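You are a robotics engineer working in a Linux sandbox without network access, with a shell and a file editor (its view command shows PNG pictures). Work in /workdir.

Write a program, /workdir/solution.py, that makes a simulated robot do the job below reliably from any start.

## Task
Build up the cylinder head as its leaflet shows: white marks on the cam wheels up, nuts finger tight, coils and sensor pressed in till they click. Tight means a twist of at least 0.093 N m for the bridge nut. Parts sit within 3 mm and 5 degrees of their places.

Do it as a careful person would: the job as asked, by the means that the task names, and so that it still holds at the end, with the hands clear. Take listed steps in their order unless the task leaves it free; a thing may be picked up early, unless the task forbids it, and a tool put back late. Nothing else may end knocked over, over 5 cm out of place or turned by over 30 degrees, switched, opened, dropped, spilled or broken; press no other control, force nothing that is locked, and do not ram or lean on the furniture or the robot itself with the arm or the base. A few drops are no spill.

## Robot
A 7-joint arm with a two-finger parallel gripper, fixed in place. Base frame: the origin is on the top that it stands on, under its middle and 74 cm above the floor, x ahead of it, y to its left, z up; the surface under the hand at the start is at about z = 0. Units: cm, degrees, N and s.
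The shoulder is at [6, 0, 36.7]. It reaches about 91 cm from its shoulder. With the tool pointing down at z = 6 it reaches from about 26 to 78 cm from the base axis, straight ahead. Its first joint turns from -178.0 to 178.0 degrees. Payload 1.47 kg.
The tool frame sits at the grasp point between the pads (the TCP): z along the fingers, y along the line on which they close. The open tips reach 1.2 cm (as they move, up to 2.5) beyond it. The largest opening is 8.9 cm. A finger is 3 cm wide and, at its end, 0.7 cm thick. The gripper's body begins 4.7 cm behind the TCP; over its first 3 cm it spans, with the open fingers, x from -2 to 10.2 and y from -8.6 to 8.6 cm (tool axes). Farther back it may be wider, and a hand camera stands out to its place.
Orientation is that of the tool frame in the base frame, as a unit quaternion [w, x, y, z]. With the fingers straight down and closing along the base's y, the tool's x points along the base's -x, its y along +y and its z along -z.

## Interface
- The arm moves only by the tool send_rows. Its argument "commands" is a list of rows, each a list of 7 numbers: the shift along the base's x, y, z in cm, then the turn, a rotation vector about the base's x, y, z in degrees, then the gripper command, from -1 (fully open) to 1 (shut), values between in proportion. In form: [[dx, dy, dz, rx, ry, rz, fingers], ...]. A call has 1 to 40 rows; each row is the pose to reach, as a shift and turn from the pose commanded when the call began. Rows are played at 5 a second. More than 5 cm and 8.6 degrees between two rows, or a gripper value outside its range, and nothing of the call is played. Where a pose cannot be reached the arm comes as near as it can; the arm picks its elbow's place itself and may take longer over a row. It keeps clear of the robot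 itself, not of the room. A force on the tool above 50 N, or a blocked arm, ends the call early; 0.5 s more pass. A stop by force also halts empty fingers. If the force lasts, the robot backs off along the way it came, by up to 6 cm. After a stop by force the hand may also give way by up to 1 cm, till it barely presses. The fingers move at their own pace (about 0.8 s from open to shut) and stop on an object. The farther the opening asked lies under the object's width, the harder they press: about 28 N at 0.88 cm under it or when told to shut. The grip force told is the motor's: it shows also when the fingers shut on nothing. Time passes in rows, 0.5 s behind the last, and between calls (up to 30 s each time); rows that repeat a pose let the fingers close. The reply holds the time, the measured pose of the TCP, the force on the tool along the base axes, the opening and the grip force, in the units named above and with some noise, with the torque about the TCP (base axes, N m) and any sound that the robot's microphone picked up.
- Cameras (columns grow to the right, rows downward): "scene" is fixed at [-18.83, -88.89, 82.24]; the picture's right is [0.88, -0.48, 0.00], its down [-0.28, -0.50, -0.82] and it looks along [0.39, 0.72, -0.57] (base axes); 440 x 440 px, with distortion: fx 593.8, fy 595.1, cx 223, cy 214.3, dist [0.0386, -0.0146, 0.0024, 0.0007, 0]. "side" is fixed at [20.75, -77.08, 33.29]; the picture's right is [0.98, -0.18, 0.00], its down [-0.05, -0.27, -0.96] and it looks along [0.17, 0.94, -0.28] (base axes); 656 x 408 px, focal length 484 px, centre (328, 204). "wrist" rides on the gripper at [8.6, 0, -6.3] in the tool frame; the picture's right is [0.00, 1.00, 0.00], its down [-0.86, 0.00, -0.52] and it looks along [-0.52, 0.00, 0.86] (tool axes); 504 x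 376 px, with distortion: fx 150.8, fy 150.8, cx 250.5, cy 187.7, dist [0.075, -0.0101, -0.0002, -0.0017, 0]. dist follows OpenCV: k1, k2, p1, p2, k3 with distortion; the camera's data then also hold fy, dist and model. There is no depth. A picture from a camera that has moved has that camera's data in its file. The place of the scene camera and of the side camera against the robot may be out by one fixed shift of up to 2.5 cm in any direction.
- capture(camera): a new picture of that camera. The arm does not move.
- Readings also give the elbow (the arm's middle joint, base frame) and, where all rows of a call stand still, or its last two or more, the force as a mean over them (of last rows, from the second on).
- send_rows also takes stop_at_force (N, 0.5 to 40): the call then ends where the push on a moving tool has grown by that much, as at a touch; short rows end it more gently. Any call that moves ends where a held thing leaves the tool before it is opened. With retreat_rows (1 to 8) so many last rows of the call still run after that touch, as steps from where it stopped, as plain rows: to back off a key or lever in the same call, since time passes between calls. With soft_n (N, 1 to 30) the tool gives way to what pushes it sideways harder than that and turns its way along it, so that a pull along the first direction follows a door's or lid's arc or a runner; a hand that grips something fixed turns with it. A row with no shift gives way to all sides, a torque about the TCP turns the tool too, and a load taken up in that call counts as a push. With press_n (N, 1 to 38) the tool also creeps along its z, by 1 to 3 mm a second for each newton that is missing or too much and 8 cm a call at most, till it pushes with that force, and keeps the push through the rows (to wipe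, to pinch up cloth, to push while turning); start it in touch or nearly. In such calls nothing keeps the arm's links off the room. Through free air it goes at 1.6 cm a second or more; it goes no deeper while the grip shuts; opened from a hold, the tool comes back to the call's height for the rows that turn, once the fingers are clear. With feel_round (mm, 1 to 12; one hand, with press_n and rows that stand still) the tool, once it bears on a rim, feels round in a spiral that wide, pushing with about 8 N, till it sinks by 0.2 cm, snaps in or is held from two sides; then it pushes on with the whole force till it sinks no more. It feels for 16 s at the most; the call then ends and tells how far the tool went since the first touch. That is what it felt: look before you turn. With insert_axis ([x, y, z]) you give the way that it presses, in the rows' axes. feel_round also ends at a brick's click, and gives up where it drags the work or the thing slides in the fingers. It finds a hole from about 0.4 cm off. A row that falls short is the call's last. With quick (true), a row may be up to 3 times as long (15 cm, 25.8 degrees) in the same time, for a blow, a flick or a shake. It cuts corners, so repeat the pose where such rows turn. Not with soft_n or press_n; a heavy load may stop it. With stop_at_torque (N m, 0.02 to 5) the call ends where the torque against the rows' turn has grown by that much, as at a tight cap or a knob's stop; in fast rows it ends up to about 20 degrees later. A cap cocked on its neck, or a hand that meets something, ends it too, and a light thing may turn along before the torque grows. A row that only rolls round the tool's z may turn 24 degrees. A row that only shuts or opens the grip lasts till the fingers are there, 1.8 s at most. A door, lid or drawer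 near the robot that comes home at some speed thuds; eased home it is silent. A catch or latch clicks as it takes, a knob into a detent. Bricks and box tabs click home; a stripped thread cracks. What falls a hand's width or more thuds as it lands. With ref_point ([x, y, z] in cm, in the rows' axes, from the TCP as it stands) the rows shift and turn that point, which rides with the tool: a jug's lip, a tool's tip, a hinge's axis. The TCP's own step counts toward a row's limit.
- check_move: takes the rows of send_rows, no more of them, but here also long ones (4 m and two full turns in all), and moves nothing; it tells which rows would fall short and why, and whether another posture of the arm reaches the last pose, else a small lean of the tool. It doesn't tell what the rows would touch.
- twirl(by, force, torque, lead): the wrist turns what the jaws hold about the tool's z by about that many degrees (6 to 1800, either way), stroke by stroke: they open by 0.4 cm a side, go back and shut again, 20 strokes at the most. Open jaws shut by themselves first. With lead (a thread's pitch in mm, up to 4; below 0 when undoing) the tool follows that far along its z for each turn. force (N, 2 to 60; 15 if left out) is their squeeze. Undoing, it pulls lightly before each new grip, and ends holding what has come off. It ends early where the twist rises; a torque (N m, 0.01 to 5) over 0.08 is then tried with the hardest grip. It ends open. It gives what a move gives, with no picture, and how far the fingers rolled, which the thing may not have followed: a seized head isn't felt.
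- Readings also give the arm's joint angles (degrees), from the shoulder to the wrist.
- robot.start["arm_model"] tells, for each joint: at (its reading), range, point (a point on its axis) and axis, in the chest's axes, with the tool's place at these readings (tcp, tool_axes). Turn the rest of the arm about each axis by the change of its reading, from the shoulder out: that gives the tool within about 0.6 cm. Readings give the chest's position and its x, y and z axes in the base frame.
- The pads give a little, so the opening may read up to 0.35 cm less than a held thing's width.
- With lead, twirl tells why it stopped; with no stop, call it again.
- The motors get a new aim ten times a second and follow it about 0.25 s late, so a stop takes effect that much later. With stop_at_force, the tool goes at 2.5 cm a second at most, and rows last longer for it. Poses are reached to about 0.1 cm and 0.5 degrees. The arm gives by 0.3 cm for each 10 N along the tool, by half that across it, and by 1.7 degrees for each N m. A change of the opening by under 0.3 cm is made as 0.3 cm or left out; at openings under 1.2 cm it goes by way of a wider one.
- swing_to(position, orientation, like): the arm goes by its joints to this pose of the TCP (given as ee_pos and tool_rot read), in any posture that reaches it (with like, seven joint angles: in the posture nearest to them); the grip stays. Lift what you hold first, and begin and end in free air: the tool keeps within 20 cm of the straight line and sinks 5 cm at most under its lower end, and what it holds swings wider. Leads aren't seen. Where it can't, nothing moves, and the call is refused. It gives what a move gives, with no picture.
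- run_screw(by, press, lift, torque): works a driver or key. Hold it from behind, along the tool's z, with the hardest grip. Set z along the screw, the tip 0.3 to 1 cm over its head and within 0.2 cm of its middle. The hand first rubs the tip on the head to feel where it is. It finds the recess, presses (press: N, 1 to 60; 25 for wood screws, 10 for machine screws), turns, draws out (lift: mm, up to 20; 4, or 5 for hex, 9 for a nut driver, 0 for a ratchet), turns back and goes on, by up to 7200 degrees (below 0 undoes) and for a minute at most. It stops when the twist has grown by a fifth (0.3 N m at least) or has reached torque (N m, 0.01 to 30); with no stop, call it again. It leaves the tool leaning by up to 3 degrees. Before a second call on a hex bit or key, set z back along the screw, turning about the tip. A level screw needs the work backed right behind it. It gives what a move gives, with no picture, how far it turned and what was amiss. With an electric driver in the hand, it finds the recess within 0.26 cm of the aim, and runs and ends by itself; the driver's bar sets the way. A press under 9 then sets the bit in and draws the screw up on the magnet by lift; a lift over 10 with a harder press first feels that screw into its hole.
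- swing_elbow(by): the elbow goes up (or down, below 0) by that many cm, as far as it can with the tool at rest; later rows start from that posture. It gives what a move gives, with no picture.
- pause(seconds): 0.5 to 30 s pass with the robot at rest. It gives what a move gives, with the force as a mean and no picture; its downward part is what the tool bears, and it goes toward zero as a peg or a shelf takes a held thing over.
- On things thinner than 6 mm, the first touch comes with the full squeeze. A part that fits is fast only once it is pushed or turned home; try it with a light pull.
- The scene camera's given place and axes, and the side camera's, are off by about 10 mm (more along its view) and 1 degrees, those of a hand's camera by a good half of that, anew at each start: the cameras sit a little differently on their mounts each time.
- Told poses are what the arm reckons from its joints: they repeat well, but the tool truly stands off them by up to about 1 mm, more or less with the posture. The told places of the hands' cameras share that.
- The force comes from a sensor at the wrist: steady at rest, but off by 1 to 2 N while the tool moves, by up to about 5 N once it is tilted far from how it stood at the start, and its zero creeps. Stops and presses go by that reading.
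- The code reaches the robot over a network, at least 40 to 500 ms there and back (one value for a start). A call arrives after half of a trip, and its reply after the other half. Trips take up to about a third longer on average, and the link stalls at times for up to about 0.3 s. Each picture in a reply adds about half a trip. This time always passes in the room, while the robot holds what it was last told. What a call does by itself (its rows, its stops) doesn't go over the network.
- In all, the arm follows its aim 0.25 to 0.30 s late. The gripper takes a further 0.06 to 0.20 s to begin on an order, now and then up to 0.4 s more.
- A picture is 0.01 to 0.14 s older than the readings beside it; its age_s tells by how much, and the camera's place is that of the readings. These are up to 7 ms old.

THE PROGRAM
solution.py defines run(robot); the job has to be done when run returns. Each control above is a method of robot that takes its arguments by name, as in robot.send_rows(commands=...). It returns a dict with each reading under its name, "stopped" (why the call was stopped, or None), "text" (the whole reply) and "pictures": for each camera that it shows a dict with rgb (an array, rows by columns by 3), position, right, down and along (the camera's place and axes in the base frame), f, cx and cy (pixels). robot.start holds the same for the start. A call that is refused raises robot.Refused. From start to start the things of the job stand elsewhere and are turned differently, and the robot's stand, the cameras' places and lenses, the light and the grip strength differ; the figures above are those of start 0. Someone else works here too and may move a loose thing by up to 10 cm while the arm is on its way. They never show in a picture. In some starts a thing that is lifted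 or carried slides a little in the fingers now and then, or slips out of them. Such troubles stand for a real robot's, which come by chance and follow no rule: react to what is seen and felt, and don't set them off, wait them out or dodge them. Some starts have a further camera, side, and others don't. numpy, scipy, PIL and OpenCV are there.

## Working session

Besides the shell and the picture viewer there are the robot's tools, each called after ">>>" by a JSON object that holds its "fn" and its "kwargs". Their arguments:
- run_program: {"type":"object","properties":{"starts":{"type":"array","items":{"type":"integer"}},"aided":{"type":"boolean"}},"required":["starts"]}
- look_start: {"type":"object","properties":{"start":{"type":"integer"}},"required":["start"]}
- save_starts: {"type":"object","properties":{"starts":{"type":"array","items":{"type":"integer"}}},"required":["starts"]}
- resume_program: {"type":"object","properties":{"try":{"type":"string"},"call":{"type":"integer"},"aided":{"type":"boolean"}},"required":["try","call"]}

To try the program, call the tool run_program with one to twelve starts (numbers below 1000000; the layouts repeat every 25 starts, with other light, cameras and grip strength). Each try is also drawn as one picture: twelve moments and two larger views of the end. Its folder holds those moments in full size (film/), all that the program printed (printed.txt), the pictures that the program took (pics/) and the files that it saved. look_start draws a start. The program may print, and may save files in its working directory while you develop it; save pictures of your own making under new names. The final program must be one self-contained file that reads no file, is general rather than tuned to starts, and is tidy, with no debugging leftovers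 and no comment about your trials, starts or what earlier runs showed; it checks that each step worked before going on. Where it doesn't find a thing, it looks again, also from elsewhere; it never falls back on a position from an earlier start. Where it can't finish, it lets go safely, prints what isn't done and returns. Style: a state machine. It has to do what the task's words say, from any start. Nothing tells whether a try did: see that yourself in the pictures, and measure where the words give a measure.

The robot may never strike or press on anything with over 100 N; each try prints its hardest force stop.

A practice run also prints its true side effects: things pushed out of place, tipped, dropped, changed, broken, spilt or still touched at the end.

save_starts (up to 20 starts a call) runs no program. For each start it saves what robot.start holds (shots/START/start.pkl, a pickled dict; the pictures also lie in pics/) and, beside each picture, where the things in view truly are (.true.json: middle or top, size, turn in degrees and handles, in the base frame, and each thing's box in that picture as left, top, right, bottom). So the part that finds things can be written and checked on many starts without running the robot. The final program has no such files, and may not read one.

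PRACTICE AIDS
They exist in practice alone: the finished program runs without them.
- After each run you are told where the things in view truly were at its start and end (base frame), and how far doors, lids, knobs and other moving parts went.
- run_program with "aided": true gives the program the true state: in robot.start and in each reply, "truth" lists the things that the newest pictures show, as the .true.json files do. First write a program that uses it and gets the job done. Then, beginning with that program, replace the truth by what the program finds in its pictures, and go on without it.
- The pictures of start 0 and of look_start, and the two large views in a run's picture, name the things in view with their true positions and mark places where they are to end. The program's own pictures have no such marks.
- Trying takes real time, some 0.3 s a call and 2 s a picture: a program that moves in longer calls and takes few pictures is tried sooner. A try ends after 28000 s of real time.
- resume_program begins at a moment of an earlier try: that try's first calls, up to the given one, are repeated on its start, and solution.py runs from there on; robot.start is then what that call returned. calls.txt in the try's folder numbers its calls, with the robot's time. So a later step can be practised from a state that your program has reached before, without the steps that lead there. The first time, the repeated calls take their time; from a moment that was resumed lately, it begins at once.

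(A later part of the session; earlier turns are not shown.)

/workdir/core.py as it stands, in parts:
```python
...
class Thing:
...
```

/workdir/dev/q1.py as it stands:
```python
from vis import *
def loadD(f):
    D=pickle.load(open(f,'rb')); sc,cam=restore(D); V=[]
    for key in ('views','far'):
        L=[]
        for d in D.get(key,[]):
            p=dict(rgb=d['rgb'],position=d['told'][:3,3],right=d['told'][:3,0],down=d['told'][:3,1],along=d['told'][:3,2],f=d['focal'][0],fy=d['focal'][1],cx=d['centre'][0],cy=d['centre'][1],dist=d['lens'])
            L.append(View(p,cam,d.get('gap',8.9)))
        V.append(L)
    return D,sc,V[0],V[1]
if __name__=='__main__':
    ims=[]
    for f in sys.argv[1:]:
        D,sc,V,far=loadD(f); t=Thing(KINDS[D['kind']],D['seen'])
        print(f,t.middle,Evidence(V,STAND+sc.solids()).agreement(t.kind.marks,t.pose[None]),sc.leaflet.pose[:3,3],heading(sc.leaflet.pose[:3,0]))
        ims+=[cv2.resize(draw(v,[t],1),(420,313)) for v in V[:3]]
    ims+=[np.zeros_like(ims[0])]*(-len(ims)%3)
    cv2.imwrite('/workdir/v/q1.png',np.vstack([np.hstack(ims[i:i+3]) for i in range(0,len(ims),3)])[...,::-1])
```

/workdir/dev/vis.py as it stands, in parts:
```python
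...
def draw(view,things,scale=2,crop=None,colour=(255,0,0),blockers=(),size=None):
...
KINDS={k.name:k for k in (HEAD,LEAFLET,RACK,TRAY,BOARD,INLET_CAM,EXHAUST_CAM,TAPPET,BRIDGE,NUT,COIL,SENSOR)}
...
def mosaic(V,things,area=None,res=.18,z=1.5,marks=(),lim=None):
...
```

View /workdir/v/q1.png

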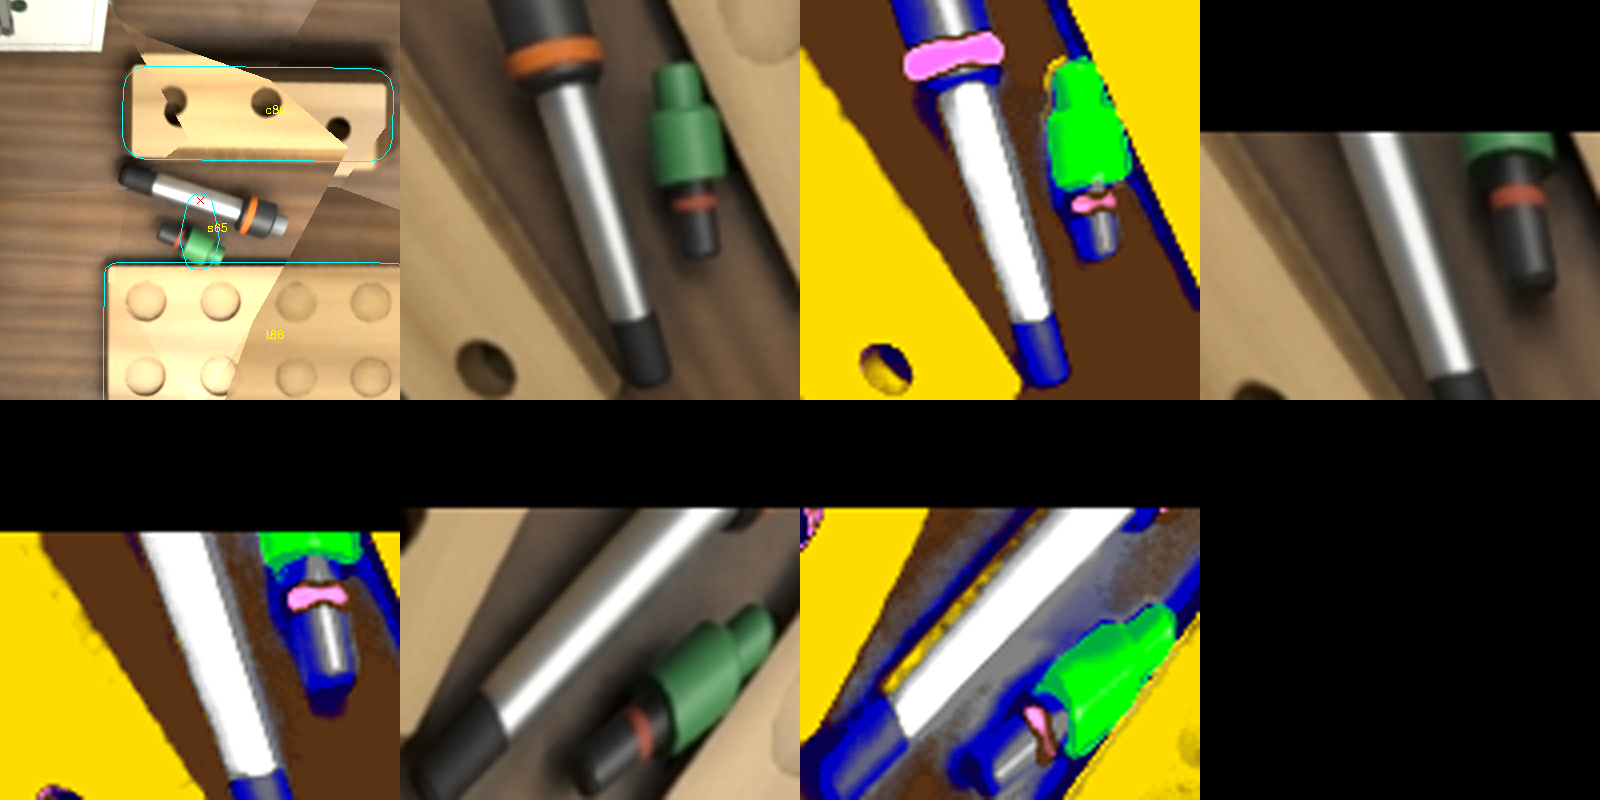

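```bash
cd /workdir/runs && n=$(grep -n 'plan push' 036_start102/log.txt | head -1 | cut -d: -f1); tail -n +$n 036_start102/log.txt | grep -v '^CHOOSE\|^RECOVER\|hand \|mark \|^CARRY\|^CHECK\|^READ' | sed 's/tap:.*bri:/bri:/; s/ cpu.*//' | cut -c1-170 | head -100
```

```text
  plan push bridge [17.79 11.80 1.07] [23.3 14.47 1.12] [0.00 7.00 0.00] 35 4.04 
PUSH #465 t612
  confirm 0.72 0.88 [17.69 11.88 1.08] [-0.10 0.09 0.00] T[0.11 -0.08 0.02]t0
  confirm 0.73 0.88 [17.69 11.85 1.08] [0.00 -0.04 0.00] T[0.11 -0.05 0.02]t0
  pushed [-0.02 0.01 0.16] [0.20 -0.20 1.10] stopped in row 13: the force on the tool changed by as much as was asked; the commanded pose now lies on the row's line, as f
! push: the bridge was pushed out, to be gripped
SEARCH #481 t644
  scene 5 bri:0.81 tap:1.00 nut:0.80
EXAMINE #500 t671
  first 0.00 0.00 [-0.11 0.11 0.00]
  examined bridge 3 tilt 0.00 score 0.85 [17.78 11.78 1.07] T[0.02 0.02 0.03]t0
  plan push bridge [17.78 11.78 1.07] [20.5 13.61 2.15] [-1.15 2.77 -0.60] 50 4.56 top
PUSH #529 t723
  confirm 0.71 0.80 [17.82 11.90 1.08] [0.03 0.12 0.00] T[-0.02 -0.10 0.02]t0
  confirm 0.72 0.80 [17.83 11.93 1.08] [0.01 0.02 0.00] T[-0.03 -0.13 0.02]t0
  pushed [-1.12 2.71 -0.39] [0.50 -1.40 4.10] None
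! push: the bridge was pushed out, to be gripped
SEARCH #549 t770
  scene 5 bri:0.81 tap:1.00 nut:0.80
EXAMINE #566 t791
  first 0.00 0.00 [-0.10 0.05 0.00]
  examined bridge 2 tilt 90.00 score 0.07 [16.97 13.56 0.98] T[0.23 0.14 0.12]t0
! examine: no bridge is where one seemed to be
SEARCH #585 t822
  scene 5 bri:0.81(-1) tap:1.00 nut:0.80
SEARCH #601 t845
  scene 13 bri:0.81(-1) tap:1.00 nut:0.80
SEARCH #627 t882
  scene 27 bri:0.81(-1) tap:1.00 nut:0.80
  plan 8 inlet camshaft [6.25 31.0 4.10]  1.30 w 3.70 lean 13 15
PICK #673 t940
  confirm 0.67 0.89 [6.28 31.0 4.10] [0.03 0.03 0.00] T[-0.28 0.06 -0.10]t1
  confirm 0.62 0.81 [6.31 31.1 4.10] [0.03 0.01 -0.00] T[-0.31 0.05 -0.10]t1
  shut 3.76 3.70 [-0.01 -0.03 0.08] [-0.30 0.30 0.20]
INSERT #700 t978
  head 0.52 [0.09 0.07 0.01] T[-0.03 0.06 0.05]t0
  lowered True 0.11 [-0.20 0.10 -6.70] 3.76
  head 0.70 [0.10 -0.02 0.06] T[-0.03 0.06 0.05]t0
  check 1 0.69 [-0.07 -0.00 0.07] 2.35 T[-0.22 0.20 0.00]t4
TURN_CAM #727 t1014
  wheel 6.28 [-0.20 -0.70 0.20] 15.00
  plan 9 exhaust camshaft [10.67 39.1 4.10]  1.05 w 3.70 lean 2 0
PICK #757 t1056
  confirm 0.66 0.84 [10.66 39.1 4.10] [-0.00 0.01 0.00] T[-0.26 0.12 -0.10]t2
  confirm 0.61 0.79 [10.65 39.1 4.10] [-0.02 -0.02 0.00] T[-0.25 0.14 -0.10]t2
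  shut 3.80 3.70 [0.01 -0.00 0.09] [0.40 -0.90 2.80]
INSERT #784 t1094
  head 0.48 [-0.01 0.01 -0.05] T[-0.03 0.06 0.05]t0
  lowered True 0.21 [0.00 -0.30 -6.00] 3.84
  head 0.72 [-0.02 -0.02 -0.05] T[-0.03 0.06 0.05]t0
  check 1 0.64 [-0.08 0.00 0.10] 0.78 T[-0.16 0.16 0.00]t1
  plan 10 bridge [20.3 47.4 1.07]  1.13 w 2.00 lean 0 0
PICK #811 t1132
  confirm 0.87 0.98 [20.2 47.4 1.07] [-0.03 0.02 0.00] T[0.05 -0.02 0.03]t0
  confirm 0.84 0.99 [20.2 47.4 1.07] [-0.00 -0.02 0.00] T[0.05 -0.00 0.03]t0
  shut 2.00 2.00 [0.00 0.10 0.05] [0.20 -0.30 0.40]
INSERT #839 t1170
  head 0.65 [0.02 0.01 0.12] T[-0.03 0.06 0.05]t0
  lowered True -0.09 [0.10 -0.30 0.30] 2.00
  head 0.73 [0.01 -0.01 0.07] T[-0.03 0.06 0.05]t0
  check 1 0.82 [-0.00 -0.00 0.02] 0.00 T[0.06 -0.02 0.03]t0
SEARCH #867 t1209
  scene 14 bri:0.34 tap:1.00 nut:0.80
EXAMINE #914 t1267
  first 91.73 0.14 [0.26 0.15 -0.13]
  examined bridge 3 tilt 173.87 score 0.51 [38.5 41.1 1.18] T[-11.29 -28.7 9.52]t0
! examine: no bridge is where one seemed to be
SEARCH #941 t1313
  scene 5 bri:0.34 tap:1.00 nut:0.80
EXAMINE #957 t1337
  first 89.65 0.35 [0.31 -0.15 0.10]
  examined bridge 2 tilt 98.02 score 0.64 [20.2 10.71 13.17] T[7.02 1.69 -2.47]t0
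  plan 11 bridge [20.2 10.71 13.17] STAGE t35 h0.5 6.47 w 2.00 lean 12 55
PICK #981 t1376
  confirm 0.17 0.06 [19.98 10.28 13.16] [-0.20 -0.42 -0.01] T[7.22 2.12 -2.46]t0
! pick: the bridge is not where it was
SEARCH #989 t1386
  scene 5 bri:1.00(-1) tap:1.00 nut:0.80
SEARCH #1006 t1408
  scene 13 bri:1.00(-1) tap:1.00 nut:0.80
SEARCH #1034 t1448
  scene 27 bri:1.00(-1) tap:1.00 nut:0.80
SEARCH #1082 t1507
  scene 28 bri:0.72 tap:1.00 nut:0.80
EXAMINE #1130 t1572
  first 0.00 0.00 [0.05 0.14 0.00]
  examined bridge 2 tilt 0.00 score 0.00 [17.22 13.71 1.07] T[-0.02 -0.01 0.03]t0
! examine: no bridge is where one seemed to be
SEARCH #1149 t1606
  scene 5 bri:1.00(-1) tap:1.00 nut:0.80
SEARCH #1165 t1629
  scene 13 bri:1.00(-1) tap:1.00 nut:0.80
SEARCH #1196 t1672
  scene 27 bri:1.00(-1) tap:1.00 nut:0.80
SEARCH #1243 t1732
  scene 28 bri:0.72 tap:1.00 nut:0.80
EXAMINE #1291 t1802
  first 0.00 0.00 [0.02 0.13 0.00]
  examined bridge 2 tilt 0.00 score 0.00 [17.22 13.71 1.07] T[-0.02 -0.01 0.03]t0
! examine: no bridge is where one seemed to be
```

```bash
cd /workdir/runs && grep -A12 -m1 'cannot be taken' 036_start105/log.txt | cut -c1-170; grep 'plan 1[2-5]' 036_start105/log.txt; echo ----; n=$(grep -n 'plan push' 036_start109/log.txt | head -1 | cut -d: -f1); tail -n +$n 036_start109/log.txt | grep -v '^CHOOSE\|^RECOVER\|hand \|mark \|^CARRY\|^CHECK\|^READ\|stroke\|confirm\|head\|check\|lowered\|shut\|INSERT\|PICK\|TIGHTEN\|thread\|room\|START' | sed 's/tap:.*sen:/sen:/; s/ cpu.*//' | cut -c1-170 | head -70
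```

```text
! choose: the nut cannot be taken to its seat
RECOVER #1372 t2258 cpu75 m217
CHOOSE #1374 t2264 cpu75 m217
SEARCH #1374 t2264 cpu75 m217
  scene 5 tap:0.80 coi:0.78 cam:0.67 inl:1.00 exh:1.00 sen:0.67 coi:0.78 bri:1.00 tap:1.00 nut:0.79
CHOOSE #1390 t2286 cpu76 m217
EXAMINE #1390 t2286 cpu76 m217
  first 3.73 0.73 [-0.07 0.09 0.07]
  examined nut 4 tilt 3.83 score 0.65 [35.8 -4.96 0.60] T[-1.20 25.5 11.80]t0
CHOOSE #1424 t2349 cpu78 m217
! choose: the nut cannot be taken to its seat
RECOVER #1424 t2349 cpu83 m217
CHOOSE #1426 t2357 cpu83 m217
  plan 12 nut [51.5 -14.74 0.68]  1.13 w 1.40 lean 0 0
  plan 13 nut [25.9 12.57 0.68]  1.88 w 1.40 lean 0 0
  plan 14 nut [59.5 5.55 0.68]  4.65 w 1.40 lean 15 15
----
  plan push sensor [18.51 12.70 1.30] [17.09 14.04 2.10] [2.12 -2.12 -0.60] 65 4.84 top
PUSH #563 t782
! push: the sensor is not where it was
SEARCH #573 t802
  scene 5 sen:0.69 coi:0.75 bri:0.80 tap:1.00 nut:0.83
EXAMINE #591 t828
  first 90.00 0.70 [0.06 0.08 0.00]
  examined sensor 2 tilt 90.00 score 0.63 [18.57 12.72 1.30] 
  plan 8 inlet camshaft [19.13 41.6 2.27]  1.87 w 2.04 lean 5 0
  plan 9 exhaust camshaft [49.1 58.5 2.88]  1.61 w 3.70 lean 17 15
  plan 10 bridge [2.46 59.2 1.07]  0.75 w 2.00 lean 0 0
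TURN_CAM #773 t1092
  wheel 6.27 [-0.60 0.70 0.10] 0.00
  plan 11 bridge [22.4 58.7 1.07]  0.86 w 2.00 lean 0 0
  plan 12 nut [53.0 -5.13 0.68]  1.14 w 1.40 lean 0 0
    stopped send_rows 963 stopped in row 23: the torque grew by the amount asked; the commanded pose is now the measured one [21.4 34.5 14.58] 1.28
TURN_CAM #989 t1470
  wheel 6.27 [-0.70 0.70 -0.20] 0.00
  plan 13 nut [47.7 -24.6 0.68]  1.14 w 1.40 lean 0 0
    stopped send_rows 1123 stopped in row 20: the torque grew by the amount asked; the commanded pose is now the measured one [34.5 15.56 14.50] 1.28
TURN_CAM #1148 t1762
  wheel 6.27 [-0.90 1.10 0.00] 0.00
TURN_CAM #1176 t1797
  wheel 6.27 [-0.30 1.00 0.00] 0.00
  plan 14 nut [25.2 -23.6 0.68]  1.14 w 1.40 lean 0 0
    stopped send_rows 1426 stopped in row 3: the torque grew by the amount asked; the commanded pose is now the measured one [34.5 34.7 14.64] 1.31
TURN_CAM #1465 t2252
  wheel 6.27 [-0.20 1.30 -0.20] 0.00
TURN_CAM #1493 t2286
  wheel 6.27 [2.50 1.90 -0.40] 0.00
  plan 15 nut [7.89 -20.6 0.68]  3.20 w 1.40 lean 0 0
    refused swing_to it found no way there; nothing moved
    refused swing_to it found no way there; nothing moved
    stopped send_rows 1685 stopped in row 14: the torque grew by the amount asked; the commanded pose is now the measured one [21.4 15.62 14.58] 1.28
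TURN_CAM #1722 t2679
  wheel 6.27 [-0.10 0.90 0.10] 0.00
TURN_CAM #1750 t2713
  wheel 6.27 [-0.10 1.00 0.10] 0.00
  plan 16 coil [54.0 -16.81 1.34]  2.99 w 3.00 lean 27 60
PRESS #1826 t2819
  top -0.47 [0.00 0.50 0.10]
    ['heard: snap'] send_rows 1840
  push [-0.05 0.00 -0.12] [-2.30 -2.00 20.1] True (array([ 0.07,  0.03, -0.03]), array([-2.3, -2. , 20.1]))
  plan 17 coil [42.4 8.19 1.36] STAGE t87 h0.0 4.58 w 2.00 lean 3 3
SET_DOWN #1898 t2934
  down [-0.04 0.01 0.01] stopped in row 12: the force on the tool changed by as much as was asked; the commanded pose now lies on the row's line, as far along as the tool
  plan 17 coil [6.88 44.1 1.34]  3.08 w 3.00 lean 27 60
PRESS #1956 t3022
  top -0.46 [-0.20 0.70 0.00]
    ['heard: snap'] send_rows 1972
  push [-0.02 -0.05 -0.14] [-2.50 -1.90 26.4] True (array([ 0.04,  0.08, -0.03]), array([-2.5, -1.9, 26.4]))
TURN_CAM #1985 t3073
  wheel 6.27 [2.60 1.20 -0.10] 0.00
  plan push sensor [18.57 12.72 1.30] [20.8 11.17 1.30] [-3.70 1.53 0.00] 65 3.74 
PUSH #2013 t3107
  pushed [-3.67 1.52 -0.02] [-0.10 0.10 0.10] None
! push: the sensor was pushed out, to be gripped
SEARCH #2033 t3153
  scene 5 sen:0.64 coi:1.00 bri:1.00 tap:1.00 nut:1.00
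EXAMINE #2051 t3179
  first 90.00 0.70 [0.05 0.00 -0.00]
  examined sensor 2 tilt 90.00 score 0.61 [16.56 14.59 1.30] 
  plan push sensor [16.56 14.59 1.30] [17.85 12.87 2.10] [2.12 -2.12 -0.60] 65 4.84 top
PUSH #2069 t3209
  pushed [2.19 -2.07 -1.37] [-0.10 0.50 0.00] None
! push: the sensor was pushed out, to be gripped
SEARCH #2091 t3256
  scene 5 sen:0.67 coi:1.00 bri:1.00 tap:1.00 nut:1.00
EXAMINE #2110 t3283
  first 90.00 0.74 [0.03 0.03 0.00]
```

```bash
cd /workdir/dev && cat > r11.py <<'E'
from q1 import *
ims=[]
for f in sys.argv[1:]:
    D,sc,V,far=loadD('../runs/'+f+'.pkl'); t=Thing(KINDS[D['kind']],D['seen'])
    for v in V[:3]: ims.append(draw(v,[t],crop=25,size=330))
    m=t.middle; ims+=[np.zeros((330,330,3),np.uint8)]*(3-len(V[:3])); ims.append(mosaic(far,[t,*sc.loose,*sc.fitted.values()],None,.1,lim=(m[:2]-17,m[:2]+17),marks=[m])[:330,:330])
cv2.imwrite('/workdir/v/q1.png',np.vstack([np.hstack(ims[i:i+4]) for i in range(0,len(ims),4)])[...,::-1])
E
ls ../runs/036_start102/exam* ../runs/036_start105/exam* | tr '\n' ' '; OMP_NUM_THREADS=1 python3 r11.py 036_start102/exam529 036_start102/exam1147 036_start105/exam1424 036_start109/exam2069 2>&1 | tail -3
```

```text
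../runs/036_start102/exam1147.pkl ../runs/036_start102/exam1308.pkl ../runs/036_start102/exam1466.pkl ../runs/036_start102/exam529.pkl ../runs/036_start102/exam583.pkl ../runs/036_start102/exam939.pkl ../runs/036_start102/exam981.pkl ../runs/036_start105/exam1424.pkl ../runs/036_start105/exam1489.pkl ../runs/036_start105/exam1541.pkl ../runs/036_start105/exam1592.pkl 
```

```bash
cd /workdir; wc -l src/*.py dev/log.py; cat build.sh; ls runs | tail -20
```

```text
    20 src/00_head.py
   221 src/10_geometry.py
   136 src/20_robot.py
   256 src/30_things.py
   125 src/40_view.py
   122 src/50_fit.py
   207 src/55_search.py
    85 src/57_examine.py
   160 src/60_paths.py
   265 src/62_grips.py
    67 src/63_scene.py
   256 src/64_plans.py
    58 src/65_viewpoints.py
   148 src/70_arm.py
    69 src/75_nut.py
   606 src/80_job.py
    82 dev/log.py
  2883 total
#!/bin/bash
# build.sh [extra dev file]  -> solution.py
cd /workdir; cat src/*.py > core.py; cat core.py $@ > solution.py; python3 -m py_compile solution.py && wc -l solution.py
033_start84
033_start85
034_start28
034_start3
035_start63
035_start67
035_start76
035_start77
036_start102
036_start105
036_start109
036_start113
036_start117
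036_start68
036_start69
036_start70
036_start71
036_start72
036_start73
036_start74
```

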